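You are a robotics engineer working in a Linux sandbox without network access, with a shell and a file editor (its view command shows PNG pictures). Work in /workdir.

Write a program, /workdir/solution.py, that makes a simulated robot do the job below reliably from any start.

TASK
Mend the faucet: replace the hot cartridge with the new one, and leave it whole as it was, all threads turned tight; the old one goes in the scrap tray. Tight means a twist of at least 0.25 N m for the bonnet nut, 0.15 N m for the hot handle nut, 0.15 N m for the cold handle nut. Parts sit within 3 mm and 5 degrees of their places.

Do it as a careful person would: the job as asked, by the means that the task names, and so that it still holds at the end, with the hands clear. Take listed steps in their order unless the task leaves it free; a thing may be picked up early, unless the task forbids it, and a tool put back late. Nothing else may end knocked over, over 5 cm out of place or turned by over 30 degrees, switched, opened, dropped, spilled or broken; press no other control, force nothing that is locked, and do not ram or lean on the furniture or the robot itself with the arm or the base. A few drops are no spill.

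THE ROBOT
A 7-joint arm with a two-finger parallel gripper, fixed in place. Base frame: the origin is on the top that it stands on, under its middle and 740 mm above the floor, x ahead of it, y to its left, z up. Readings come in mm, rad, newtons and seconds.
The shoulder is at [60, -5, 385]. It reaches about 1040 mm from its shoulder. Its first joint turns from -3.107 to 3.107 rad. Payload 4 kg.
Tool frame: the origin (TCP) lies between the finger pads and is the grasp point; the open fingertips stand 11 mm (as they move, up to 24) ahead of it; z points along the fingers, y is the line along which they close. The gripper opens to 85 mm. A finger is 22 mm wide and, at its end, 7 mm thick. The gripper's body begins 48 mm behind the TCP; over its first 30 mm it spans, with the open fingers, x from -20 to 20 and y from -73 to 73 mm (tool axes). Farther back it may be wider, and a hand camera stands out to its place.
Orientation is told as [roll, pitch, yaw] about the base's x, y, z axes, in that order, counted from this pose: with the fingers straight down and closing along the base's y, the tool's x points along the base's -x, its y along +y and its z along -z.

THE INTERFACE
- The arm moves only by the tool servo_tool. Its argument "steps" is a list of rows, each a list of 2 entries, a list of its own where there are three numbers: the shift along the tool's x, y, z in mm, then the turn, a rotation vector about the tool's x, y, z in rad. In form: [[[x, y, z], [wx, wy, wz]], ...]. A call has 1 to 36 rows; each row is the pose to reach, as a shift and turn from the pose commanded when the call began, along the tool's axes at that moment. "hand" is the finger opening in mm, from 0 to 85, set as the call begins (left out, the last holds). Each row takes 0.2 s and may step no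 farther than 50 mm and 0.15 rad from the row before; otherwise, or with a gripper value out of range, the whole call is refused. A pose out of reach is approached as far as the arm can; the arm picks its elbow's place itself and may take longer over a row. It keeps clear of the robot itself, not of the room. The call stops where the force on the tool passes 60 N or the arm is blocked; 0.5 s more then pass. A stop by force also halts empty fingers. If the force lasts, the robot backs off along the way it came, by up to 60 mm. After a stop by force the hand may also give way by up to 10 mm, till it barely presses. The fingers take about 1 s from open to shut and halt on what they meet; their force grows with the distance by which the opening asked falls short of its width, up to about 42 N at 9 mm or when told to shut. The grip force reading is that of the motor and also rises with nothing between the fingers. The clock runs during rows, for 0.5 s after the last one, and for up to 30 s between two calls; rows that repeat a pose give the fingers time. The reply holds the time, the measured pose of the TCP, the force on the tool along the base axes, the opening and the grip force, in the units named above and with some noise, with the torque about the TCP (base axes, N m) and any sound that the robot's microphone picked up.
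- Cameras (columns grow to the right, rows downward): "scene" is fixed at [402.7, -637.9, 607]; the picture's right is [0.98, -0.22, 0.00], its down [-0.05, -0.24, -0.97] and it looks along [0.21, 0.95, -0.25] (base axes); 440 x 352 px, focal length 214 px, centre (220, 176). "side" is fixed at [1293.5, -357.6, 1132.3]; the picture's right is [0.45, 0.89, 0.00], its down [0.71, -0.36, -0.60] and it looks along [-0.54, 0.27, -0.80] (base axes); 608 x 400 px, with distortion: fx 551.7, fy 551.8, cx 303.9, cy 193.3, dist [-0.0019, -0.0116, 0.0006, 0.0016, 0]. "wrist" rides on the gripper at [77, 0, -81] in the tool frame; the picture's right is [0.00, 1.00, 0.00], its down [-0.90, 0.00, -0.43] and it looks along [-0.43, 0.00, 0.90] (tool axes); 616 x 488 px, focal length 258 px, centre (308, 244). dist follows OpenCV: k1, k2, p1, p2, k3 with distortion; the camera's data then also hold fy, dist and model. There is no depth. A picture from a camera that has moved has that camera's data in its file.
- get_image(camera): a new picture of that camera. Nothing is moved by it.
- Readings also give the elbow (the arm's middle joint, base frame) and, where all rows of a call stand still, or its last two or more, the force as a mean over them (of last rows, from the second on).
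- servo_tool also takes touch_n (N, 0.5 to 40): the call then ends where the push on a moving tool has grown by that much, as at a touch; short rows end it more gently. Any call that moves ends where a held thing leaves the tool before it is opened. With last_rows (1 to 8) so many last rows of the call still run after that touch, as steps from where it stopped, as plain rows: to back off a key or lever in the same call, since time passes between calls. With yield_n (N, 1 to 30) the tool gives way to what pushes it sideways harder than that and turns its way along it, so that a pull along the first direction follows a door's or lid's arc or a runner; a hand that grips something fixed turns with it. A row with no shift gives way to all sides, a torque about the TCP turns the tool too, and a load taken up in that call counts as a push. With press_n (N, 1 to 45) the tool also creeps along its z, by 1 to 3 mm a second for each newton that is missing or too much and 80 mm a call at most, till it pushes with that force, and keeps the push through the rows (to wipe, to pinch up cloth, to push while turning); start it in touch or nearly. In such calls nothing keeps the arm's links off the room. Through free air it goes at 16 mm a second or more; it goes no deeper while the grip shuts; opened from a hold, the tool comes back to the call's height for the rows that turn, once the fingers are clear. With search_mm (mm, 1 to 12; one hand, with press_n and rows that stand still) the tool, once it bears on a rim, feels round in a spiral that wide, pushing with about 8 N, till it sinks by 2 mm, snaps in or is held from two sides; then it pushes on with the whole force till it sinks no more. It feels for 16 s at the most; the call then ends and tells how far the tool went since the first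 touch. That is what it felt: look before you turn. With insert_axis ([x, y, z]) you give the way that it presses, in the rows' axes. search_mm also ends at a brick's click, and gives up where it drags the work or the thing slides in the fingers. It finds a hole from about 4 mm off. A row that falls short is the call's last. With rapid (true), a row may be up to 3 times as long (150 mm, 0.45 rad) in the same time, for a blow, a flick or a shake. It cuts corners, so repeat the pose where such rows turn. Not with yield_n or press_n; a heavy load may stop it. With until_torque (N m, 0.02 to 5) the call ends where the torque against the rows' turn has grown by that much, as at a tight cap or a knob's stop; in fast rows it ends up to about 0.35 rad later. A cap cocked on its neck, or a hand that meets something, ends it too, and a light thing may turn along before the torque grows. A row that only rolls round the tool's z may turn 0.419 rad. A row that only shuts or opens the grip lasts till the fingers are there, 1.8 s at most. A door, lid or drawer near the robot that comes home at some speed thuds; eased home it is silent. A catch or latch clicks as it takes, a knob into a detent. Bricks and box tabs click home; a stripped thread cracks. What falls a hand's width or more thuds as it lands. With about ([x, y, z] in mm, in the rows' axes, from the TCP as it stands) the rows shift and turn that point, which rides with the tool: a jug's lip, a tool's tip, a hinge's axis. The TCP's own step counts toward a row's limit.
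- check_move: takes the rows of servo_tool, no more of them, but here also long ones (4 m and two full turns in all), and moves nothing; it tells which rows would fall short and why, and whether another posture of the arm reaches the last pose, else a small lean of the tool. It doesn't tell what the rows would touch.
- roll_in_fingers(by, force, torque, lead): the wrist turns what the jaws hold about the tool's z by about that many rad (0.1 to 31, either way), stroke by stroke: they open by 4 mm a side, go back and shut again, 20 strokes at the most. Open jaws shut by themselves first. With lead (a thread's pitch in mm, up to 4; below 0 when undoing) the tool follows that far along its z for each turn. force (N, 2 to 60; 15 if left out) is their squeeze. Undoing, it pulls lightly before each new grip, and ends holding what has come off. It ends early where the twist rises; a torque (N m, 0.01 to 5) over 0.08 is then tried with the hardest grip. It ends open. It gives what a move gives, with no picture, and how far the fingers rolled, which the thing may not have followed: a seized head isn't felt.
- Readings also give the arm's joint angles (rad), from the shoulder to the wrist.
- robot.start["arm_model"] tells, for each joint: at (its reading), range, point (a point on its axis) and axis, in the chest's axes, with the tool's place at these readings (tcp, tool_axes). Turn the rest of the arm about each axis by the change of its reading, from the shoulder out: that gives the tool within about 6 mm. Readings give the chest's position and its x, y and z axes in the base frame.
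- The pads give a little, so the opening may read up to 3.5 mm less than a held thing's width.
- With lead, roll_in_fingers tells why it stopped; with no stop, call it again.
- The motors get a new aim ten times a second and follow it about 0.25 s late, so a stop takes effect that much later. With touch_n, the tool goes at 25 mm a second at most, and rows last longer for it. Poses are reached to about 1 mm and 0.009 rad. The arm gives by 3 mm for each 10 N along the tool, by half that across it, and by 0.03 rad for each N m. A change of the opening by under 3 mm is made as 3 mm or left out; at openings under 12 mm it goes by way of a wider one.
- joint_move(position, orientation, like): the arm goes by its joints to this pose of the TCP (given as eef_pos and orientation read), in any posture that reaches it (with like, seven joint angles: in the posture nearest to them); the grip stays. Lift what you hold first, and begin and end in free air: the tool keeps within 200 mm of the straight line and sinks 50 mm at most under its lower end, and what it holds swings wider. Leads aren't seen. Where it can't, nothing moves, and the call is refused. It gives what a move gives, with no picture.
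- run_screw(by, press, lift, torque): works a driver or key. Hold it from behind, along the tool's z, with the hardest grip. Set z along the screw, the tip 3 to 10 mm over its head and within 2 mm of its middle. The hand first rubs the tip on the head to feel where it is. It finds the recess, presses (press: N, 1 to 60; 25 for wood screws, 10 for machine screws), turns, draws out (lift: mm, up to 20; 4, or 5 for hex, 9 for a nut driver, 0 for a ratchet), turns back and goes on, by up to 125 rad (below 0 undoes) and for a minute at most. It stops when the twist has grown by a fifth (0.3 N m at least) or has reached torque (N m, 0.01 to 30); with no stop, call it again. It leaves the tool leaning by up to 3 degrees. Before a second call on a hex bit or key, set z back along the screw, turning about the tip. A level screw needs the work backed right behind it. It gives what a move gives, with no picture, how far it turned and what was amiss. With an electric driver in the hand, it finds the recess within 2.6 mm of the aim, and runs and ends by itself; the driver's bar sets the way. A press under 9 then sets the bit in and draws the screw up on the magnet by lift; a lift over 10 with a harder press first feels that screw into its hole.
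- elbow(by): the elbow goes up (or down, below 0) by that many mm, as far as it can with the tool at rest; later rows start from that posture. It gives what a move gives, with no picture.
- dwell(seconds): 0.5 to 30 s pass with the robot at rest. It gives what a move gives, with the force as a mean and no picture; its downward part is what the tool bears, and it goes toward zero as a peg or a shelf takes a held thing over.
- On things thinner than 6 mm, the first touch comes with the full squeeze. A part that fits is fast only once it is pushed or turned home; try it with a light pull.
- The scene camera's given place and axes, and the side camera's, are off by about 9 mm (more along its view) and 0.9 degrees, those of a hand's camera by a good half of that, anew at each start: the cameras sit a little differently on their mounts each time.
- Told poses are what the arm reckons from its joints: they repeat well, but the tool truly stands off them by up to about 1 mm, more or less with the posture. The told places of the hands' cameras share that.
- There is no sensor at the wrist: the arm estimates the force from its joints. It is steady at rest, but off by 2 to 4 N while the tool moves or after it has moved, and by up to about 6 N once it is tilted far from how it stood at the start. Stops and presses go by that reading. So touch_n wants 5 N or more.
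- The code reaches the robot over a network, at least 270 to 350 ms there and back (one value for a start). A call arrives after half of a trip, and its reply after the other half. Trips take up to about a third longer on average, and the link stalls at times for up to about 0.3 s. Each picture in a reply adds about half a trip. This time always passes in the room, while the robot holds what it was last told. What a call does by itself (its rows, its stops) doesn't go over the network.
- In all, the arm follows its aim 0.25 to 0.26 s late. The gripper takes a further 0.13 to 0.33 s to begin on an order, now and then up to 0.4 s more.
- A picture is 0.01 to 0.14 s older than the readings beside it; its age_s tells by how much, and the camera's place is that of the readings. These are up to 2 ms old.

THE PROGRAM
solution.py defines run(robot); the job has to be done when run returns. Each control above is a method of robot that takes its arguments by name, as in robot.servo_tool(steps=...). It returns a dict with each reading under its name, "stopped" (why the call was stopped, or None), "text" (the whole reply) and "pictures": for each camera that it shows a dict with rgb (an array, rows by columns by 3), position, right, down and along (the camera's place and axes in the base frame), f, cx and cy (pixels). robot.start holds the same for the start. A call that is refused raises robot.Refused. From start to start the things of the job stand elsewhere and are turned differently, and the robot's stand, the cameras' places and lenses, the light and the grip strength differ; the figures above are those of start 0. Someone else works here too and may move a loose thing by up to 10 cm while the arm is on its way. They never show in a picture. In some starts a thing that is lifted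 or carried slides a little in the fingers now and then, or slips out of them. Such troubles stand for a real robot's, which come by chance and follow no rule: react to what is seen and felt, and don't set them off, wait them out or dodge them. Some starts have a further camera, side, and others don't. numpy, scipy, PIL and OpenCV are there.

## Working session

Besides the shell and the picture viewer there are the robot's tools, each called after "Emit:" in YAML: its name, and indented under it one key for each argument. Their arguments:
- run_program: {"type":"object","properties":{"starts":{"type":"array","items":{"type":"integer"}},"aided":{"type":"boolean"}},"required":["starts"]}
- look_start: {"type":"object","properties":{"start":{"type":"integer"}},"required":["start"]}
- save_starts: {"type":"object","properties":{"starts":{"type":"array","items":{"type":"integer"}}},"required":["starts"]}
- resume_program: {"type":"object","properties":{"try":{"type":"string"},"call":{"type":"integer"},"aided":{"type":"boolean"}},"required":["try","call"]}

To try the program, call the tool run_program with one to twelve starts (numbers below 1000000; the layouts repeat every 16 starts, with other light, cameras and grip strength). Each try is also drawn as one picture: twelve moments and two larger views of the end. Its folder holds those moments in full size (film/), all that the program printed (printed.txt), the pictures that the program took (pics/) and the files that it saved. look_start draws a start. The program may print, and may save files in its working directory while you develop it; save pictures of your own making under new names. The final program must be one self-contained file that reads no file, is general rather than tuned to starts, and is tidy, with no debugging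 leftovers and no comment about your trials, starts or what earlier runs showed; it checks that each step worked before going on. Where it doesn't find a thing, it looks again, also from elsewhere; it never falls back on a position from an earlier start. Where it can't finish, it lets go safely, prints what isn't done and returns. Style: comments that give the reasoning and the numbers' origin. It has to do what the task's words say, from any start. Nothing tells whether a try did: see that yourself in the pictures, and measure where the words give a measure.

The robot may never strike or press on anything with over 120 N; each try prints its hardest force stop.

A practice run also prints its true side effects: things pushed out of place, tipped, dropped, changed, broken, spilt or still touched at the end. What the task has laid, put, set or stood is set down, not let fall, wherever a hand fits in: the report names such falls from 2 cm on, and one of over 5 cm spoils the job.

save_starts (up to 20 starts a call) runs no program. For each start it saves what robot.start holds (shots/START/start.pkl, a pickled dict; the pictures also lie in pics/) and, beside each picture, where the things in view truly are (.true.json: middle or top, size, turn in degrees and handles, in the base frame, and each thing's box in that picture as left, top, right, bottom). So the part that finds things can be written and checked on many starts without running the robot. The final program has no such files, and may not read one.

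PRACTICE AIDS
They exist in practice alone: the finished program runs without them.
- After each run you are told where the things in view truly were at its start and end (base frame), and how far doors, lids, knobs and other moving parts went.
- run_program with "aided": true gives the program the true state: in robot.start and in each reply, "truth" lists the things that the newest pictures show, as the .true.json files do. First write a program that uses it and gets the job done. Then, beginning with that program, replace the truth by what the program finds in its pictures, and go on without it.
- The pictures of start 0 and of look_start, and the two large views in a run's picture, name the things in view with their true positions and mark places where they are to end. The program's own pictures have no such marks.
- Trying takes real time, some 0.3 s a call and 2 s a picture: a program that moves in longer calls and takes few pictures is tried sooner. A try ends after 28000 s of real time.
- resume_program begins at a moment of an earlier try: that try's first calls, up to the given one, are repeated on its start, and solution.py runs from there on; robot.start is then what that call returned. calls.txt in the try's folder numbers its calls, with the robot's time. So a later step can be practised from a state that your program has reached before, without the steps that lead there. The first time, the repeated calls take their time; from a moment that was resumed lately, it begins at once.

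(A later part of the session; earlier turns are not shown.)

```bash
cd /workdir && cat src/d_vision.py
```

```text
# ------------------------------------------------------------------------------------------ vision

@dataclass(frozen=True, eq=False)
class View:
    """One wrist picture, with the tool's pose and opening then, and solids that count as hiding what is behind.

    Brightness and colour cast differ from camera to camera, so the colour maps are scaled by the wood of the
    table. Each ramps from 0 to 1 in the gap between its own material's value and that of the next one.
    """
    picture: dict
    tool: Pose
    opening: float
    mount_error: Pose
    screens: tuple = ()
    blurs: dict = field(default_factory=dict, init=False)

    @cached_property
    def rgb(self):
        return self.picture["rgb"].astype(np.float32)

    @cached_property
    def told(self):
        axes = np.column_stack([self.picture[name] for name in ("right", "down", "along")])
        return Pose(np.array(self.picture["position"], float), Rotation.from_matrix(axes).as_matrix())

    @cached_property
    def camera(self):
        """The camera's told place, corrected by the error of its mount."""
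        return self.told @ self.mount_error

    def project(self, points, camera=None):
        """The pixels that show these points."""
        local = (camera or self.camera).into(points)
        centre = vec(self.picture["cx"], self.picture["cy"]) - 0.5
        return centre + self.picture["f"] * local[..., :2] / np.maximum(local[..., 2:], 1e-3)

    def sample(self, image, points):
        """The image where it shows these points; NaN beyond its border."""
        pixels = self.project(points).astype(np.float32)
        if not pixels.size:
            return np.zeros(pixels.shape[:-1] + image.shape[2:])
        flat = pixels.reshape(-1, pixels.shape[-2], 2)
        values = cv2.remap(np.float32(image), flat, None, cv2.INTER_LINEAR, borderValue=(np.nan,) * 4)
        return values.reshape(pixels.shape[:-1] + image.shape[2:])

    def blot(self, image, bodies):
        """The image with NaN where it shows these convex bodies, each given by its points."""
        image = np.array(image, np.float32)
        for points in bodies:
            pixels = self.project(points[self.camera.into(points)[:, 2] > 3])
            if len(pixels):
                cv2.fillConvexPoly(image, cv2.convexHull(pixels.round().astype(np.int32)), np.nan)
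        return image

    @cached_property
    def clear(self):
        """1 where the picture shows the room, NaN where the hand or a screen may hide it."""
        hand = [self.tool.out(list(product(*box))) for box in hand_boxes(self.opening)[:-3]]
        return self.blot(np.ones(self.rgb.shape[:2]), hand + [solid.points(1) for solid in self.screens])

    def share(self, amount):
        """A colour difference as a share of the brightness, so that shade does not change it."""
        return amount / (self.rgb.sum(axis=2) + 30)

    @cached_property
    def red(self):
        """About 0.45 on red paint, 0 on white, metal and wood, whose green lies midway from red to blue."""
        r, g, b = np.moveaxis(self.rgb, 2, 0)
        return np.maximum(self.share(r - g - abs(g - b)), 0)

    @cached_property
    def blue(self):
        return np.maximum(self.share(self.rgb[..., 2] - self.rgb[..., 0]), 0)

    @cached_property
    def warmth(self):
        """Red over blue, scaled so that the wood, which fills most of a picture, has 1 under any cast."""
        smooth = cv2.GaussianBlur(self.rgb, (0, 0), 0.7) + 12
        warmth = np.log(smooth[..., 0] / smooth[..., 2]) * self.clear
        return warmth / max(np.nanpercentile(warmth, 65), 0.2)

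    @cached_property
    def light(self):
        """Brightness, scaled so that the wood has 1."""
        light = self.rgb.mean(axis=2)
        return light / np.median(light[self.warmth > 0.8])

    @cached_property
    def grey(self):
        return ramp(self.warmth, 0.8, 0.55)

    @cached_property
    def white(self):
        return self.grey * ramp(self.light, 0.65, 0.95)

    @cached_property
    def black(self):
        return self.grey * ramp(self.light, 0.95, 0.65)

    @cached_property
    def flush(self):
        """Red over green, scaled so that the wood has 1."""
        smooth = cv2.GaussianBlur(self.rgb, (0, 0), 0.7) + 12
        flush = np.log(smooth[..., 0] / smooth[..., 1]) * self.clear
        return flush / max(np.median(flush[self.warmth > 0.8]), 0.08)

    @cached_property
    def scarlet(self):
        return ramp(self.flush, 1.6, 2.4)

    @cached_property
    def brass(self):
        return ramp(self.warmth, 1.45, 1.85) * ramp(self.red, 0.3, 0.2)

    @cached_property
    def green(self):
        return ramp(self.flush, 0.6, 0.3) * ramp(self.warmth, 0.4, 0.6)

    @cached_property
    def edges(self):
        """Each pixel's edge as a vector at twice its angle, so that light to dark equals dark to light.

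        Its length is a half at a change of 4 % a pixel, which is well over the wood's grain, and 1 at most.
        """
        logs = np.log(cv2.GaussianBlur(self.rgb, (0, 0), 0.8) + 15)
        dx, dy = (cv2.Sobel(logs, -1, *order) / 8 for order in ((1, 0), (0, 1)))
        doubled = np.dstack([(dx * dx - dy * dy).mean(axis=2), (2 * dx * dy).mean(axis=2)])
        size = np.linalg.norm(doubled, axis=2, keepdims=True) + 1e-12
        return doubled / (size + 0.04 * np.sqrt(size))

    def blurred_edges(self, pixels):
        """The edges, spread so that an outline finds them from this far off."""
        if pixels not in self.blurs:
            edges = cv2.GaussianBlur(self.edges, (0, 0), pixels) if pixels else self.edges
            self.blurs[pixels] = edges * self.clear[..., None]
        return self.blurs[pixels]

    @cached_property
    def clutter(self):
        """Strong edges, less most of those that all run one way, as a shadow's border does."""
        size = np.linalg.norm(self.edges, axis=2, keepdims=True) + 1e-9
        strong = ramp(size, 0.4, 0.7)
        aligned = np.linalg.norm(cv2.GaussianBlur(self.edges / size * strong, (0, 0), 5), axis=2)
        share = aligned / (cv2.GaussianBlur(strong, (0, 0), 5) + 1e-6)
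        return strong[..., 0] * (1 - 0.7 * share ** 2) * self.clear


def ramp(values, zero, one):
    """0 up to the value zero, 1 from the value one on, and linear between them."""
    return np.clip((values - zero) / (one - zero), 0, 1)


def level_grid(centre, half, step):
    """Points on a level square round the centre, as rows by columns by 3."""
    offsets = np.arange(-half, half + step / 2, step)
    return centre + np.stack([*np.meshgrid(offsets, offsets), np.zeros((len(offsets),) * 2)], axis=-1)


def peaks(scores, spacing, floor, count):
    """Indices of the highest local maxima above the floor, best first."""
    found = np.argwhere((scores == ndimage.maximum_filter(scores, spacing)) & (scores > floor))
    return [tuple(index) for index in sorted(found, key=lambda index: -scores[tuple(index)])[:count]]


def find_discs(view, colour, near, within):
    """Centres of the coloured index discs, taken to be level with the point near, best first."""
    grid = level_grid(near, within + 14, 1.0)
    patch = np.nan_to_num(view.sample(colour, grid))
    distance = np.linalg.norm(level_grid(np.zeros(3), 14, 1.0), axis=2)
    inside, outside = distance < DISC_RADIUS, (distance > DISC_RADIUS + 2) & (distance < 14)
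    scores = cv2.filter2D(patch, -1, inside / inside.sum() - 2 * outside / outside.sum())
    centres = [fit_disc(view, colour, grid[index]) for index in peaks(scores, 15, 0.05, 4)]
    return [centre for centre in centres if centre is not None and np.linalg.norm(centre - near) < within]


def fit_disc(view, colour, centre):
    """The centre of the circle where the colour ends, or None if that is no circle of the right size."""
    spokes, radii = ring(1.0, 36), np.arange(5.5, 12, 0.1)
    for _ in range(3):
        profiles = np.nan_to_num(view.sample(colour, centre + spokes[:, None] * radii[:, None]))
        ends = radii[ndimage.gaussian_filter1d(profiles, 5, axis=1, order=1).argmin(axis=1)]
        design = np.column_stack([spokes[:, :2], np.ones(len(spokes))])
        fit = optimize.least_squares(lambda x: design @ x - ends, [0, 0, DISC_RADIUS], loss="cauchy", f_scale=0.3)
        centre = centre + vec(*fit.x[:2], 0)
    is_round = np.median(abs(fit.fun)) < 0.4
    return centre if is_round and abs(fit.x[2] - DISC_RADIUS) < 1.1 else None


def spot_faucet(view):
    """Frames of the faucet that this picture allows: a red and a blue disc, the valves' distance apart.

    Before it is calibrated, the camera's mount can put that distance off by a centimetre.
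    """
    below = vec(*view.camera.p[:2], DISC_HEIGHT)
    hots, colds = (find_discs(view, colour, below, 550) for colour in (view.red, view.blue))
    return [upright(hot * [1, 1, 0], np.arctan2(*(cold - hot)[1::-1])) for hot in hots for cold in colds
            if abs(np.linalg.norm(cold - hot) - VALVE_SPACING) < 14]


def calibrate(sightings, faucet):
    """Fits the camera's mount and the faucet's frame to sightings of the discs: (view, disc, pixel).

    Returns both, and the median miss in pixels. The mount is told to be off by about 5 mm and 0.01 rad.
    """
    def unpack(x):
        return Pose(x[:3] * 5, rot(x[3:6] * 0.01)), upright(vec(x[6], x[7], 0), x[8])

    def misses(x):
        error, frame = unpack(x)
        seen = [view.project(frame.out(disc), view.told @ error) - pixel for view, disc, pixel in sightings]
        return np.r_[np.ravel(seen), 0.4 * x[:6]]

    fit = optimize.least_squares(misses, np.r_[np.zeros(6), faucet.p[:2], faucet.yaw], loss="soft_l1")
    return *unpack(fit.x), np.median(abs(fit.fun[:-6]))


def spread(points, places):
    """The points of a thing at each of its possible places, given as rows of x, y and yaw."""
    x, y, yaw = places.T[:, :, None]
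    cos, sin = np.cos(yaw), np.sin(yaw)
    return np.stack([x + cos * points[:, 0] - sin * points[:, 1], y + sin * points[:, 0] + cos * points[:, 1],
                     np.broadcast_to(points[:, 2], (len(places), len(points)))], axis=-1)


def climb(score, start, steps, rounds=4, count=5):
    """The best parameters near the start, on ever finer grids, and their score."""
    offsets = np.array(list(product(*[np.linspace(-step, step, count) for step in steps])))
    for scale in 0.5 ** np.arange(rounds):
        scores = score(start + offsets * scale)
        start = start + offsets[scores.argmax()] * scale
    return start, scores.max()


def fit_patch(views, colour, frame, border, xs, ys, yaws):
    """Finds a thing of one colour by its border: points on it, and the ways outward from them.

    The grids are in the frame. The score is the colour's mean step across the border in the picture
    that shows it best, so a border half out of sight scores a half at most.
    """
    def steps(places, width):
        sides = [frame.out(spread(border[0] + side * width * border[1], places)) for side in (-1, 1)]
        seen = [[view.sample(getattr(view, colour), points) for points in sides] for view in views]
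        return np.array([np.nan_to_num(inner - outer).mean(axis=1) for inner, outer in seen])

    places, spacing = np.array(list(product(xs, ys, yaws))), [grid[1] - grid[0] for grid in (xs, ys, yaws)]
    scores = np.concatenate([steps(some, spacing[0]).sum(axis=0) for some in np.array_split(places, 20)])
    start = places[scores.argmax()]
    best, _ = climb(lambda near: sum(steps(near, width).sum(axis=0) for width in (2, 5, 10)), start, spacing)
    return frame @ upright([*best[:2], 0], best[2]), steps(best[None], 6).max()


def polygon_border(corners, count):
    """Points along the lines from corner to corner, and the ways to their right within the polygon's plane."""
    corners = np.array(corners, float)
    normal = unit(np.cross(corners[1] - corners[0], corners[2] - corners[1]))
    shares = np.linspace(0.08, 0.92, count)[:, None]
    lines = list(zip(corners, corners[1:]))
    return (np.vstack([a + shares * (b - a) for a, b in lines]),
            np.repeat([unit(np.cross(b - a, normal)) for a, b in lines], count, axis=0))


def find_tray(views, near, within):
    """The black tray's frame, and its score. Its border is taken a little under the rim."""
    (x, y), z = TRAY_HALF - 2, TRAY_RIM - 6
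    border = polygon_border([(x, y, z), (-x, y, z), (-x, -y, z), (x, -y, z), (x, y, z)], 6)
    grid = np.arange(-within, within + 1, 16.0)
    return fit_patch(views, "black", upright(near), border, grid, grid, np.arange(0, np.pi, np.pi / 12))


def find_leaflet(views, faucet):
    """The leaflet leans behind the faucet and faces it; its lower edge and the foot of its sides are sought."""
    foot, rise = vec(LEAFLET_HALF, 0, 0), 0.5 * LEAFLET_TOP
    border = polygon_border([rise - foot, -foot, foot, rise + foot], 9)
    return fit_patch(views, "white", faucet, border, np.arange(-400, 601, 16.0), np.arange(60, 420, 16.0),
                     np.arange(-0.6, 0.61, 0.08))


def find_table_edge(views, faucet):
    """How far the table reaches in front of the faucet: the one line there that all pictures agree on."""
    xs, ys = np.arange(-200, 500, 5.0), np.arange(-75, -400, -1.0)
    grid = faucet.out(np.stack([*np.meshgrid(xs, ys), np.zeros((len(ys), len(xs)))], axis=-1))
    strips = np.array([view.sample(view.light * view.clear, grid) for view in views])
    slopes = np.nan_to_num(np.clip(strips[:, :-6] - strips[:, 6:], -0.15, 0.15)).sum(axis=(0, 2))
    return ys[3 + abs(slopes).argmax()]


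def outline(part, eye, spacing):
    """The edges of a part that an eye in its frame sees: points, and the piece of line that each stands for."""
    points, lines = [], []
    for frame, profile in part.pieces:
        x, y, z = frame.into(eye)
        rims = profile[profile[:, 0] > 3] if frame.axis[2] > 0.5 else []
        own = [ring(radius, int(TURN * radius / spacing) + 4, height) for radius, height in rims]
        ways = [np.cross(UP, rim) * TURN / len(rim) for rim in own]
        for (r0, z0), (r1, z1) in zip(profile, profile[1:]):
            # A cone's flank is seen edge on where its normal is square to the line of sight.
            cosine = (r0 + (r1 - r0) * (z - z0) / (z1 - z0)) / (np.hypot(x, y) + 1e-9) if z1 > z0 else 1
            count = int(np.hypot(r1 - r0, z1 - z0) / spacing) + 1
            flanks = np.arctan2(y, x) + vec(-1, 1) * np.arccos(cosine) if abs(cosine) < 1 else []
            for angle in [*flanks, *np.linspace(0, TURN, part.flutes * (z1 > z0 + 5), endpoint=False)]:
                a, b = (vec(r * np.cos(angle), r * np.sin(angle), h) for r, h in ((r0, z0), (r1, z1)))
                own.append(a + np.outer(np.arange(0.5, count), b - a) / count)
                ways.append(np.tile((b - a) / count, (count, 1)))
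        points += [frame.out(piece) for piece in own]
        lines += [piece @ frame.R.T for piece in ways]
    points, lines = np.vstack(points), np.vstack(lines)
    seen = in_sight(part, points, eye)
    return points[seen], lines[seen]


def in_sight(part, points, eye):
    """Which of the part's own points it does not hide from the eye."""
    ways = unit(eye - points)[:, None] * vec(1.5, 3, 5, 8, 12, 17, 24, 33, 45)[:, None]
    return ~part.contains(points[:, None] + ways).any(axis=1)


def unhidden(points, eye, solids):
    """Which points no solid hides from the eye."""
    seen = np.ones(len(points), bool)
    for solid in solids:
        way = points[:, None] + (eye - points)[:, None] * np.linspace(0.15, 0.9, 16)[:, None] ** 2
        seen &= solid.distance(way).min(axis=1) > 0
    return seen


class Sketch:
    """What one picture would show of a part at a place, for scoring small motions of the part.

    A motion is a row of six: a shift, and a turn about the part's middle.
    """

    def __init__(self, view, part, place, solids=(), spacing=2.0):
        self.view, self.pivot = view, place.out(part.middle)
        eye = place.into(view.camera.p)
        points, lines = outline(part, eye, spacing)
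        drawn = view.project(place.out(points + lines)) - view.project(place.out(points))
        self.scale = view.picture["f"] / max(view.camera.into(self.pivot)[2], 1)
        self.whole = np.linalg.norm(drawn, axis=1).sum() / self.scale
        seen = unhidden(place.out(points), view.camera.p, solids)
        self.points, drawn = place.out(points[seen]), drawn[seen]
        self.lengths = np.linalg.norm(drawn, axis=1) / self.scale
        doubled = 2 * np.arctan2(drawn[:, 1], drawn[:, 0])
        self.normals = -np.column_stack([np.cos(doubled), np.sin(doubled)])
        rings = [(colour, ring(radius, 12, height)) for colour, radius, height in part.paints]
        rings = [(colour, place.out(dots[in_sight(part, dots, eye)])) for colour, dots in rings]
        self.paints = [(getattr(view, colour), dots[unhidden(dots, view.camera.p, solids)]) for colour, dots in rings]

    def sample(self, image, points, motions):
        """The image at the points, in one row for each motion."""
        turns = Rotation.from_rotvec(motions[:, 3:]).as_matrix()
        moved = (points - self.pivot) @ turns.transpose(0, 2, 1) + (self.pivot + motions[:, :3])[:, None]
        return self.view.sample(image, moved)

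    def edge_hits(self, motions, blur):
        """Up to 1 where an edge runs along the outline, down to -1 where one crosses it; the blur is in mm."""
        image = self.view.blurred_edges(min(round(blur * self.scale), 6))
        return (self.sample(image, self.points, motions) * self.normals).sum(axis=2)

    def score(self, motions, blur):
        """Evidence for the part, in mm of matched outline.

        What is in the picture but does not match counts against it. A dot of colour weighs as much as 2 mm.
        """
        score = np.nan_to_num(self.edge_hits(motions, blur) - 0.15 / (1 + blur)) @ self.lengths
        for image, dots in self.paints:
            score += 2 * np.nan_to_num(self.sample(image, dots, motions) - 0.35).sum(axis=1)
        return score

    def tally(self):
        """The length of outline that is matched, that is in the picture, and that there is."""
        hits = self.edge_hits(np.zeros((1, 6)), 0)[0]
        shown = np.isfinite(hits)
        return hits[shown] @ self.lengths[shown], self.lengths[shown].sum(), self.whole


# A place for a part, its score, the share of the outline in view that is matched, and the share that is in view.
Fit = namedtuple("Fit", "place score agreement shown")
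NO_FIT = Fit(None, 0.0, 0.0, 0.0)


def freedoms(shifts=(), turns=()):
    """The shifts and the turns as rows of motions."""
    return np.array([np.r_[shift, 0, 0, 0] for shift in shifts] + [np.r_[0, 0, 0, turn] for turn in turns])


def refine(views, part, place, free, solids=()):
    """Moves the place within the freedoms, rows of motions that span the search, to fit the pictures."""
    for blur, share in ((2, 1), (1, 0.4), (0, 0.15)):
        sketches = [Sketch(view, part, place, solids) for view in views]
        best, score = climb(lambda mix: sum(sketch.score(mix @ free, blur) for sketch in sketches),
                            np.zeros(len(free)), np.full(len(free), share), 3, 5 if len(free) < 5 else 3)
        motion, pivot = best @ free, sketches[0].pivot
        place = Pose(pivot + motion[:3] + rot(motion[3:]) @ (place.p - pivot), rot(motion[3:]) @ place.R)
    matched, shown, whole = np.sum([Sketch(view, part, place, solids).tally() for view in views], axis=0)
    return Fit(place, score, matched / max(shown, 1), shown / whole)


def shows_underside(views, handle):
    """The handle's hole is 8.5 wide on top, and chamfered to about 10 below."""
    radii, widths = np.arange(2, 7.5, 0.1), []
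    rays = handle.out(ring(1.0, 36)[:, None] * radii[:, None] + HANDLE.height * UP)
    for view in views:
        profiles = view.sample(view.light * view.clear, rays)
        off_face = abs(profiles - profiles[:, -8:].mean(axis=1, keepdims=True))
        ends = np.where(off_face > 0.45 * np.median(off_face[:, :8]), radii, 0).max(axis=1)
        widths += [np.percentile(ends[:18] + ends[18:], 75)] if ends.all() else []
    return bool(widths) and np.median(widths) > 9.25


def odd_spots(views, grid, top, size, solids):
    """Where on a top the pictures show clutter of this size that no solid accounts for: (strength, spot)."""
    level = top.top
    bodies = [np.maximum(solid.points(4), [-np.inf, -np.inf, level]) for solid in solids if solid.top > level + 1]
    seen = np.array([view.sample(view.blot(view.clutter, bodies), grid + (level + size) * UP) for view in views])
    blur = (3 + size / 2) / np.linalg.norm(grid[0, 1] - grid[0, 0])
    amount = ndimage.gaussian_filter(np.nansum(seen, axis=0), blur)
    weight = ndimage.gaussian_filter(np.isfinite(seen).sum(axis=0, dtype=float), blur)
    density = amount / (weight + 0.5) * (top.distance(grid + level * UP) < 1)
    return [(density[index], grid[index] + (level + size) * UP) for index in peaks(density, 11, 0.02, 12)]


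def views_of(views, point, solids):
    """The three nearest pictures that show the room round the point."""
    probes = point + ring(12, 6)
    showing = [view for view in views
               if (np.isfinite(view.sample(view.clear, probes)) & unhidden(probes, view.camera.p, solids)).any()]
    return sorted(showing, key=lambda view: np.linalg.norm(view.camera.p - point))[:3]


def scan(views, part, spot, top, solids):
    """The three likeliest places of the part on a top, within about its own size of the spot."""
    shifts = level_grid(np.zeros(3), 12 + 3 * (part.size // 5), 3.0).reshape(-1, 3)
    thickness = min(part.radius, part.height / 2)
    room = np.min([solid.distance(spot + shifts + thickness * UP) for solid in solids], axis=0)
    shifts = shifts[(top.distance(spot + shifts) < 1) & (room > 2)]
    options = []
    for attitude in part.attitudes if len(shifts) and views else []:
        # The outline changes little over so short a way, so one sketch serves for all the shifts.
        place = part.resting(attitude, spot)
        scores = sum(Sketch(view, part, place, spacing=4).score(freedoms(shifts), 1.5) for view in views)
        options.append((scores.max(), place.shifted(shifts[scores.argmax()])))
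    return [place for _, place in sorted(options, key=lambda option: -option[0])[:3]]
```

```bash
cd /workdir && sed -n 1,420p src/e_job.py
```

```text
# ---------------------------------------------------------------------------------------- planning

# What the hand keeps from other things: where there is room, where there is enough, and at the least.
ROOMY, ENOUGH, TIGHT = 15.0, 5.0, 2.0
# Above this height of the TCP the hand clears everything on the table, the leaflet (265) included.
HIGH = 340.0
LEANS = (0, 0.15, -0.15, 0.3, -0.3, 0.45, -0.45, -0.6, 0.65, 0.9)
RAKING_LEANS = (0, 0.2, -0.2, 0.4, -0.4, 0.6, -0.6, 0.8, 1.0, 1.15)
# Near the table the camera limits the lean to about -0.6 and the wrist to about 1.1. So a part is turned
# by a quarter at a time: taken at one of these leans and set down a quarter turn on.
TURNING = [(lean, 0, 0, True) for lean in (-0.55, -0.45, 1.02)]

# A way to take a part: the tool's pose, the grip, the room left to the hand, the attitude in which to set
# the part down, and whether that brings it nearer to being held upright and squarely.
Plan = namedtuple("Plan", "pose grip room rest direct")


def facing(point, roll, pitch=0.0):
    """Tool axes over a point; with roll 0 the camera is on the side away from the base."""
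    return tool_axes(bearing(point) + roll - np.pi, pitch)


def hand_at(point, roll=0.0, pitch=0.0):
    return pulled_into_reach(Pose(np.array(point, float), facing(point, roll, pitch)))


def hand_over(point, height):
    """A pose that shows the point between the fingertips and the picture's top."""
    def off_centre(pose):
        x, _, z = pose.into(point) - CAMERA
        return abs(np.arctan2(-x, z) - 0.25)

    return min((hand_at(vec(*point[:2], height), 0, pitch) for pitch in np.arange(-0.3, 0.71, 0.1)), key=off_centre)


class Bench:
    """Where the things are, and what room they leave."""

    def __init__(self, faucet):
        self.faucet = faucet
        self.tray = self.leaflet = self.table_edge = None
        # Where the parts belong, and where those are that are neither held nor lost.
        self.seats = {part: faucet.raised(part.seat) for part in COVERS + (OLD, NEW)}
        self.places = {part: self.seats[part] for part in COVERS + (OLD,)}
        # Spots on the table from where a part could not be taken directly.
        self.bad_spots = []

    def on_valve(self, place):
        return np.linalg.norm((place.p - self.faucet.p)[:2]) < 15 and place.p[2] > 50

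    def under_deck(self, points):
        """Whether the deck's board lies over any of the points."""
        board = deck_board(self.faucet)
        return ((board.distance(points * [1, 1, 0] + board.top * UP) < 1) & (points[:, 2] < board.pose.p[2])).any()

    def in_tray(self, part):
        """All of it is within the walls."""
        x, y, z = abs(self.tray.into(self.places[part].out(part.points))).max(axis=0)
        return x < TRAY_HALF[0] and y < TRAY_HALF[1] and z < part.height + TRAY_RIM

    def solids(self, without=None):
        """All that stands on the table, but for one part."""
        return (ROBOT_STAND + faucet_solids(self.faucet)
                + (leaflet_solids(self.leaflet) if self.leaflet else [])
                + (tray_solids(self.tray) if self.tray else [])
                + [solid for part, place in self.places.items() if part is not without for solid in part.solids(place)])

    def tops(self):
        """What a fallen part can lie on."""
        return [TABLE, tray_floor(self.tray), deck_board(self.faucet)]

    # -- recognising

    def suspects(self, views, part):
        """Points where the pictures show something unknown, the most striking first."""
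        xs, ys = np.arange(-420, 720, 3.0), np.arange(self.table_edge + 12, 420, 3.0)
        grid = self.faucet.out(np.stack([*np.meshgrid(xs, ys), np.zeros((len(ys), len(xs)))], axis=-1))
        solids = self.solids(without=part) + [tray_floor(self.tray)]
        found = [spot for top in self.tops() for spot in odd_spots(views, grid, top, min(part.size, 22), solids)]
        return [point for _, point in sorted(found, key=lambda spot: -spot[0]) if np.linalg.norm(point) < 1000]

    def identify(self, views, part, guesses):
        """The best fit that starts from one of these places. On the valve it may rise, elsewhere slide."""
        def free(place):
            yaw = [0.15 * UP] if part.spoke or not on_end(place) else []
            return freedoms([5 * UP] if self.on_valve(place) else 3 * np.eye(3)[:2], yaw)

        fits = [refine(views, part, guess, free(guess), self.solids(without=part)) for guess in guesses]
        return max(fits, key=lambda fit: fit.score, default=NO_FIT)

    def refit(self, views, part):
        """The best fit within 20 mm of the part's noted place."""
        place, shifts = self.places[part], level_grid(np.zeros(3), 20, 2.0).reshape(-1, 3)
        best = shifts[sum(Sketch(view, part, place).score(freedoms(shifts), 1) for view in views).argmax()]
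        return self.identify(views, part, [place, place.shifted(best)])

    def neighbours(self, part):
        """The loose parts within a hand's half width of this one, nearest first."""
        middle = self.places[part].out(part.middle)
        gaps = {other: np.linalg.norm(place.out(other.middle) - middle) - other.radius - part.radius
                for other, place in self.places.items() if other is not part and not self.on_valve(place)}
        return sorted((other for other in gaps if gaps[other] < 55), key=gaps.get)

    def loosen(self, views, part, fit):
        """A part that leans on something fits clearly better once it is free to tilt and rise."""
        turns = 0.2 * fit.place.R.T[:2 + bool(part.spoke)]
        loose = refine(views, part, fit.place, freedoms(4 * np.eye(3), turns), self.solids(without=part))
        sunk = fit.place.out(part.points)[:, 2].min() - loose.place.out(part.points)[:, 2].min()
        return loose if loose.score > 1.15 * fit.score and sunk < 3 else fit

    def fit_at(self, views, part, point):
        """The best fit of the part at rest on whatever lies under the point."""
        top = max((top for top in self.tops() if top.top < point[2] and top.distance(vec(*point[:2], top.top)) < 1),
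                  key=lambda top: top.top)
        solids, board = self.solids(without=part), deck_board(self.faucet)
        views = views_of(views, point, solids)
        guesses = scan(views, part, vec(*point[:2], top.top), top, solids)
        if top is TABLE and board.distance(point) < 60:
            # It may lie partly under the deck; what that hides must not count against it.
            screened = [replace(view, screens=(board,)) for view in views]
            guesses += scan(screened, part, point * [1, 1, 0], top, solids)
        # A corner of the deck or the stand can match an outline too; such a fit reaches deep into it.
        fits, hard = (self.identify(views, part, [guess]) for guess in guesses), deck_solids(self.faucet) + ROBOT_STAND
        return max((fit for fit in fits if clearance(hard, [fit.place], part.points) > -6),
                   key=lambda fit: fit.score, default=NO_FIT)

    def fit_on_valve(self, views, part):
        """It may have dropped back over the stem, unless what it would hide there shows better than it does."""
        seat = self.seats[part]
        views = views_of(views, seat.out(part.height * UP), [])
        standing = [attitude for attitude in part.attitudes if attitude[2, 2] > 0.9] if views else []
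        fit = self.identify(views, part, [Pose(seat.p + rise * UP, R) for rise in (2, 12) for R in standing[::2]])
        if fit.place and part not in COVERS:
            fit = self.loosen(views, part, fit)
        hidden = [(other, place) for other, place in self.places.items()
                  if other is not part and fit.place and part.contains(fit.place.into(place.out(other.middle)))]
        return fit if all(self.identify(views, other, [place]).score < fit.score for other, place in hidden) else NO_FIT

    # -- ways for the hand

    def keeps_off_shelf(self, pose):
        """The arm's links reach up to 95 mm from the line between its joints; a lean swings the elbow aside."""
        elbows = [elbow_of(pose, share * min(np.pi - pose.tilt, 0.5)) for share in (-0.6, 0, 0.6)]
        return wall_shelf(self.faucet).distance(np.linspace(elbows, wrist_of(pose), 4)).min() > 110

    def route(self, start, goal, points, roll):
        """Rows up, across and down for the points that ride on the tool, as low as the things on the way allow."""
        solids = self.solids() + [TABLE]
        for height in np.arange(min(start.p[2], goal.p[2]), HIGH + 120, 20):
            a, b = (pulled_into_reach(pose.raised(max(height - pose.p[2], 0))) for pose in (start, goal))
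            across = [a] + sweep(a, b, 22, roll)
            if clearance(solids, across, points) >= 10 and all(map(self.keeps_off_shelf, across[1:])):
                return straight(start, a, 20) + across + straight(b, goal, 20)
        raise Mishap("there is no free way for the hand")

    def vantage(self, point, roll, distance):
        """A pose that shows the point just beyond the fingertips, from this far or as near as there is room."""
        solids = self.solids() + [TABLE]
        for farther, pitch in product(np.arange(0, 250, 30), (0, 0.3)):
            R = facing(point, roll, pitch)
            pose = pulled_into_reach(Pose(point - R @ (CAMERA + (distance + farther) * vec(-0.3, 0, 0.95)), R))
            if clearance(solids, [pose], hand_points(85)) > 25:
                return pose if self.keeps_off_shelf(pose.raised(40)) else None
        return None

    def room_for(self, pose, grip):
        """What the open hand keeps from other things on its way to the pose."""
        if not in_reach(pose) or not self.keeps_off_shelf(pose.raised(100)):
            return -np.inf
        hover = pose.backed(grip.way_in)
        way = [pose, pose.backed(grip.way_in / 2), hover, hover.raised(30), hover.raised(70)]
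        return min(clearance(self.solids(without=grip.part), way, hand_points(grip.opening)), ROOMY)

    # -- grips

    def plan(self, part, place, lean, aside=0.0, higher=0.0, turning=False, spare=12):
        """The best yaw for a grip of this kind, or None. The fingers close level and square to the part's axis."""
        tilt = place.tilt
        quarters = int(tilt > 2) if turning else round(tilt / (TURN / 4))
        if part.spoke:
            # Level pads hold it between its spokes. Leaning ones would ride over those, so they take their ends.
            first, count = place.yaw + (tilt < STANDING and not lean) * TURN / 8, 4
        else:
            # A cover that lies is short enough to be moved by its two faces too.
            sides = 4 if part in COVERS and abs(place.axis[2]) < 0.1 and not turning else 2
            first, count = (place.yaw, 24) if on_end(place) else (np.arctan2(*place.axis[1::-1]), sides)
        plans = []
        for yaw in first + np.arange(count) * TURN / count:
            R = tool_axes(yaw, lean)
            sideways = unit((R[:, 0] * (0.5 - lean) if on_end(place) else place.axis) * [1, 1, 0])
            # The handle cannot lie on its side; set on edge a little past upright, it tips onto its underside.
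            turn = rot(swing(place.axis, (UP, unit(sideways + 0.25 * UP * bool(part.spoke)), -UP)[quarters]))
            pose, grip = grip_on(part, place, R, aside, higher, turn[2])
            grip = grip._replace(spare=spare)
            hand, body = pose.out(hand_points(round(grip.width))), place.out(part.points)
            if all((hand @ up).min() > (body @ up).min() for up in (UP, turn[2])):
                direct = turning or (tilt < STANDING and not (lean or aside or higher))
                plans.append(Plan(pose, grip, self.room_for(pose, grip), turn @ place.R, direct))
        return max(plans, key=lambda plan: self.merit(plan, part in (HANDLE, BELL) and tilt < STANDING), default=None)

    def merit(self, plan, keeps_yaw):
        """Enough room comes first. A part that goes back turned as it was needs room for this grip on its seat too."""
        pose, grip, room = plan[:3]
        at_seat = self.room_for(self.seats[grip.part] @ grip.held.inverse(), grip) if keeps_yaw else 0
        return min(room, ENOUGH), room + max(at_seat, 0) / 2 - lean_and_roll(pose)[1] ** 2

    def strongest_plan(self, part, place):
        """The grip that leans the wrist nearest to the base, where its own weight loads the shoulder least."""
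        grips = [grip_on(part, place, facing(place.p, roll, lean), higher=8)
                 for lean, roll in product(np.arange(0, 0.91, 0.05), np.arange(-0.6, 0.61, 0.15))]
        plans = (Plan(pose, grip, self.room_for(pose, grip), place.R, False)
                 for pose, grip in sorted(grips, key=lambda option: stretch(wrist_of(option[0]))))
        return next((plan for plan in plans if plan.room >= ENOUGH), None)

    def plans(self, part, place):
        """Ways to take the part that leave the hand some room: direct ones, then ever more awkward ones."""
        # Stretched out to 690 the arm lifts only 13 N, and a cartridge's seals may hold with more.
        if part not in COVERS and self.on_valve(place) and stretch(place.p) > 520:
            yield from filter(None, [self.strongest_plan(part, place)])
            return
        standing = place.tilt < STANDING
        turning, asides = [] if standing else TURNING, (0,) if part.spoke else (0, 6, -6)
        holds = [(0, 10) if standing and part.height > 50 else (0,)]
        # A cartridge's body just fits under the deck. Pulled by the shank it would cock and jam there.
        if part not in COVERS and standing and self.under_deck(place.out(part.points)):
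            holds.insert(0, (-24,))
        for highers, (spare, least) in product(holds, ((12, ENOUGH), (5, TIGHT))):
            kinds = sorted(product(LEANS, asides, highers), key=lambda kind: np.abs(kind) @ [1, 1 / 25, 1 / 30])
            plans = (self.plan(part, place, *kind, spare=spare) for kind in turning + kinds)
            yield from (plan for plan in plans if plan and plan.room >= least)

    def openness(self, part, points):
        """How far these points are from other things, from the table's edge and from the limits of easy reach."""
        level = points * [1, 1, 0]
        # The deck, the stand's plate and the leaflet count as tall blocks, so that each step from under them is a gain.
        roofs = [deck_board(self.faucet), ROBOT_STAND[2]] + (leaflet_solids(self.leaflet)[:1] if self.leaflet else [])
        solids = self.solids(without=part) + [roof._replace(pose=roof.pose.raised(-200), height=400) for roof in roofs]
        limits = [self.faucet.into(level)[:, 1] - self.table_edge, stretch(level) - 240, 730 - stretch(level)]
        return np.min([solid.distance(level + height * UP) for solid in solids for height in (5, 45)] + limits, axis=0)

    def strokes(self, part, place):
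        """Where the fingertips start, whether they pinch the part, their stroke, and how far the part goes with it.

        From behind, shut fingers push a part. From on top they can only roll it, half as far as they go themselves.
        A cover can also be pinched at its waist or by a spoke and dragged, and so can a lying cartridge anywhere.
        """
        body, waist = place.out(part.points), place.out(part.waist * UP)
        for way, gain in product(ring(1, 12), (20, 40)):
            behind = waist - (((waist - body) @ way).max() + 14) * way
            yield vec(*behind[:2], body[:, 2].min() + 4), False, (gain + 4) * way, gain * way
        holds = [part.middle + (part.radius - 5) * way for way in ring(1, 4)] if part.spoke else [part.waist * UP]
        if not on_end(place):
            for side, behind in product((1, -1), part.radius * vec(0.9, 0.5, 0)):
                way = side * unit(np.cross(place.axis, UP))
                yield waist - behind * way + 0.8 * part.radius * UP, False, (2 * behind + 14) * way, (behind + 7) * way
            holds += [] if part in COVERS else [height * UP for height in (3, 45, 62, 75)]
        for hold, way, gain in product(holds, ring(1, 12), (10, 25, 50, 100)):
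            yield place.out(hold), True, gain * way, gain * way

    def reaches(self, part, place, point, pinch):
        """Tool poses that have the fingertips on a point, or the pads round it, the plainest first: (pose, opening)."""
        solids, body = self.solids(without=part), place.out(part.points)
        # Pads that meet a spoke or a cartridge up to about 45 degrees askew swing the light part square.
        length = unit(point - place.out(part.middle)) if part.spoke else place.axis * (part not in COVERS)
        corner = vec(*point[:2], max(point[2] - 12, body[:, 2].min() + 3)) if pinch else point
        rolls = sorted(np.arange(-9, 10) * TURN / 24, key=abs)
        for aside, lean, roll in product((0, 8, -8) if pinch else (0,), RAKING_LEANS, rolls):
            R = facing(point, roll, lean)
            tips = corner + aside * unit(R[:, 0] * [1, 1, 0]) + PAD_HALF * np.sign(lean) * R[:, 0]
            pose = Pose(tips - tip_lead(0) * R[:, 2], R)
            x, y, z = pose.into(np.vstack([point, body])).T
            opening = round(2 * abs(y[(abs(x) < PAD_HALF + 4) & (z < tip_lead(0) + 4)]).max() + 8) if pinch else 0
            catches = abs(x[0]) < PAD_HALF - 2 and z[0] < tip_lead(0) - 2 and abs(R[:, 1] @ length) < 0.75
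            if ((catches or not pinch) and opening <= 85 and in_reach(pose)
                    and clearance(solids, [pose], hand_points(opening)) > TIGHT):
                yield pose, opening

    def ways_to_rake(self, part, place):
        """For a part that cannot be gripped: the strokes that free it most, each with a pose for its start."""
        solids, waist, reaches = self.solids(without=part), place.out([part.waist * UP]), {}
        options = list(self.strokes(part, place))
        gains = self.openness(part, waist + [gain for *_, gain in options]) - self.openness(part, waist)
        touching = min(clearance(solids, [place], part.points), 0) - 1
        for point, pinch, stroke, gain in (options[index] for index in np.argsort(-gains) if gains[index] > 3):
            if clearance(solids, straight(place, place.shifted(gain), 5), part.points) < touching:
                continue
            if tuple(point) not in reaches:
                reaches[tuple(point)] = list(self.reaches(part, place, point, pinch))
            for pose, opening in reaches[tuple(point)]:
                hover, end = pose.backed(40), pose.shifted(stroke)
                rows = [hover, pose.backed(20), *straight(pose, end, 20), end.backed(20), end.backed(40)]
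                if (all(map(in_reach, rows)) and self.keeps_off_shelf(hover.raised(60))
                        and clearance(solids, rows + [hover.raised(50)], hand_points(opening)) > TIGHT):
                    yield pose, stroke, gain, opening
                    break

    # -- places to put things

    def stances(self, grip, place):
        """Tool poses with the held part at the place, at any yaw that will do, best first: (pose, room)."""
        # The handle and the bell go back turned as they were, unless the wrist cannot turn that far.
        as_it_was = grip.part in (HANDLE, BELL) and self.on_valve(place)
        count, weight = 4 if as_it_was and grip.part.spoke else 24, 6 if as_it_was else 1
        options = []
        for spin in wrap(np.arange(count) * TURN / count):
            pose = leaned_into_reach(place.spun(spin, place.out(grip.part.middle)) @ grip.held.inverse())
            room = self.room_for(pose, grip)
            options.append((weight * abs(spin) + lean_and_roll(pose)[1] ** 2 - room, pose, room))
        return [option[1:] for option in sorted(options, key=lambda option: option[0])]

    def free_spots(self, part, near):
        """Places on the table, best first: near the point, with room all round, and where nothing gets lost."""
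        grid = np.array(list(product(np.arange(-400, 601, 15), np.arange(self.table_edge + 52, 320, 15), [0.0])))
        spots = self.faucet.out(grid)
        solids = self.solids(without=part) + [tray_floor(self.tray), STAND_ZONE]
        # The hand needs room over the new cartridge while all the rest stands about.
        solids += [post(self.places[NEW], 0, 0, 50, 0, 80)] if part is not NEW and NEW in self.places else []
        room = np.min([solid.distance(spots + height * UP) for solid in solids for height in (5, 50)], axis=0)
        reach = stretch(spots)
        cost = np.linalg.norm((spots - near)[:, :2], axis=1) + 3 * np.maximum(70 - room, 0)
        # What falls or tips over may roll a hand's length: off the table or, if it is low enough, under the deck.
        cost += 3 * np.maximum(130 - (grid[:, 1] - self.table_edge), 0)
        if part is not BELL:
            cost += 2 * np.maximum(130 - block(self.faucet, (0, VALVE_SPACING), (-50, 50), (0, 1)).distance(spots), 0)
        for bad in self.bad_spots:
            cost += 400 * (np.linalg.norm((spots - bad)[:, :2], axis=1) < 40)
        usable = (room > 45) & (reach > REACH[0] + 15) & (reach < REACH[1] - 40)
        return spots[usable][np.argsort(cost[usable])]

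    def table_stances(self, grip, rest, near):
        """For each free spot, the tool poses that rest the held part there."""
        for spot in self.free_spots(grip.part, near):
            yield [pose for pose, room in self.stances(grip, grip.part.resting(rest, spot)) if room >= 10]

    def parkings(self, grip, rest, near):
        """Tool poses that rest the held part on the table; first those from where it can be taken directly."""
        leads_on, second_best = {}, []

        def handy(place):
            if grip.part.spoke and not on_end(place):
                place = upright(place.p * [1, 1, 0])
            for kind in [(0,)] if place.tilt < STANDING else TURNING:
                plan = self.plan(grip.part, place, *kind)
                if plan and plan.room >= 8:
                    # Whether there is room to set the part down again after a turn only depends on the lean.
                    if kind not in leads_on:
                        leads_on[kind] = kind not in TURNING or any(self.table_stances(plan.grip, plan.rest, near))
                    if leads_on[kind]:
                        return True
            return False

        for poses in self.table_stances(grip, rest, near):
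            # Unless it ends upright, the way that it points decides whether it can be turned further.
            for pose in poses[:1] if rest[2, 2] > 0.9 else poses:
                if handy(pose @ grip.held):
                    yield pose
                else:
                    second_best.append(pose)
        yield from second_best

    def tray_stances(self, grip, rest):
        """Tool poses that rest the held part in the tray, from its middle outward."""
        spots = np.array(list(product((0, -20, 20, -40, 40), (0, -13, 13, -26, 26), [TRAY_FLOOR])))
        for spot in spots[np.argsort(np.linalg.norm(spots, axis=1))]:
            pose, room = self.stances(grip, grip.part.resting(rest, self.tray.out(spot)))[0]
            if room >= 8 and clearance(self.solids(without=grip.part), [pose], grip.body) >= 8:
                yield pose

    def way_out(self, start, grip):
        """Rows that lift the held part by 60 mm, first sideways where something overhangs it."""
        start = start.raised(0 if self.under_deck(start.out(grip.body)) else 3)
        solids, hand, options = self.solids(), hand_points(round(grip.width)), []
        for shift in np.vstack([np.zeros(3)] + [ring(distance, 12) for distance in (10, 25, 45)]):
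            aside = start.shifted(shift)
            rows = straight(start, aside, 5) + straight(aside, pulled_into_reach(aside.raised(60)), 10)
            room = min(clearance(solids, rows, hand), clearance(solids, rows, grip.body) + 4, 8)
            above = min(clearance(solids, rows[-6:] + [rows[-1].raised(50)], grip.body), 8)
            options.append((room + above - 0.03 * np.linalg.norm(shift), rows))
        return [start] + max(options, key=lambda option: option[0])[1]


# --------------------------------------------------------------------------------------------- job

# Both threads take four turns. A stroke of the wrist goes from this roll to its opposite.
THREAD_TURNS, STROKE_ROLL = 4, 2.2
# The share of its outline that a part's edges must match; it is 0.3 to 0.7 where the part is.
MATCH = 0.25
# The score that earns a close look, and the score that counts there, for each mm of a part's size. That is
# half of what a part has in shadow.
HINT, EVIDENCE = 30.0, 5.0
# A held part may slide down unnoticed, by up to about the length of the pads; this much is kept free under it.
SLIDE = 35.0


class Job:
    """The robot at its work."""

    def __init__(self, robot):
        self.arm = Arm(robot)
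        self.mount_error = ORIGIN
        # The part that is being dealt with, the grip on it, and the attitude in which to set it down.
        self.bench = self.part = self.grip = self.rest = None

    # -- moving and looking

    def route(self, goal):
        """Rows to the goal that keep the hand, and what it holds, off all things."""
        points = hand_points(round(self.arm.opening))
        if self.grip:
            points = np.vstack([points, self.grip.body, self.grip.body - (SLIDE - 10) * self.arm.aim.R[2]])
        return self.bench.route(self.arm.aim, goal, points, self.arm.roll)

    def travel(self, goal):
        """Goes to the goal through free air, with the arm in its plain posture."""
        for _ in range(2):
            if self.arm.contorted:
                self.arm.unfold(self.bench.faucet.out([VALVE_SPACING / 2, 0, 0]))
            self.arm.glide(self.route(goal))
```

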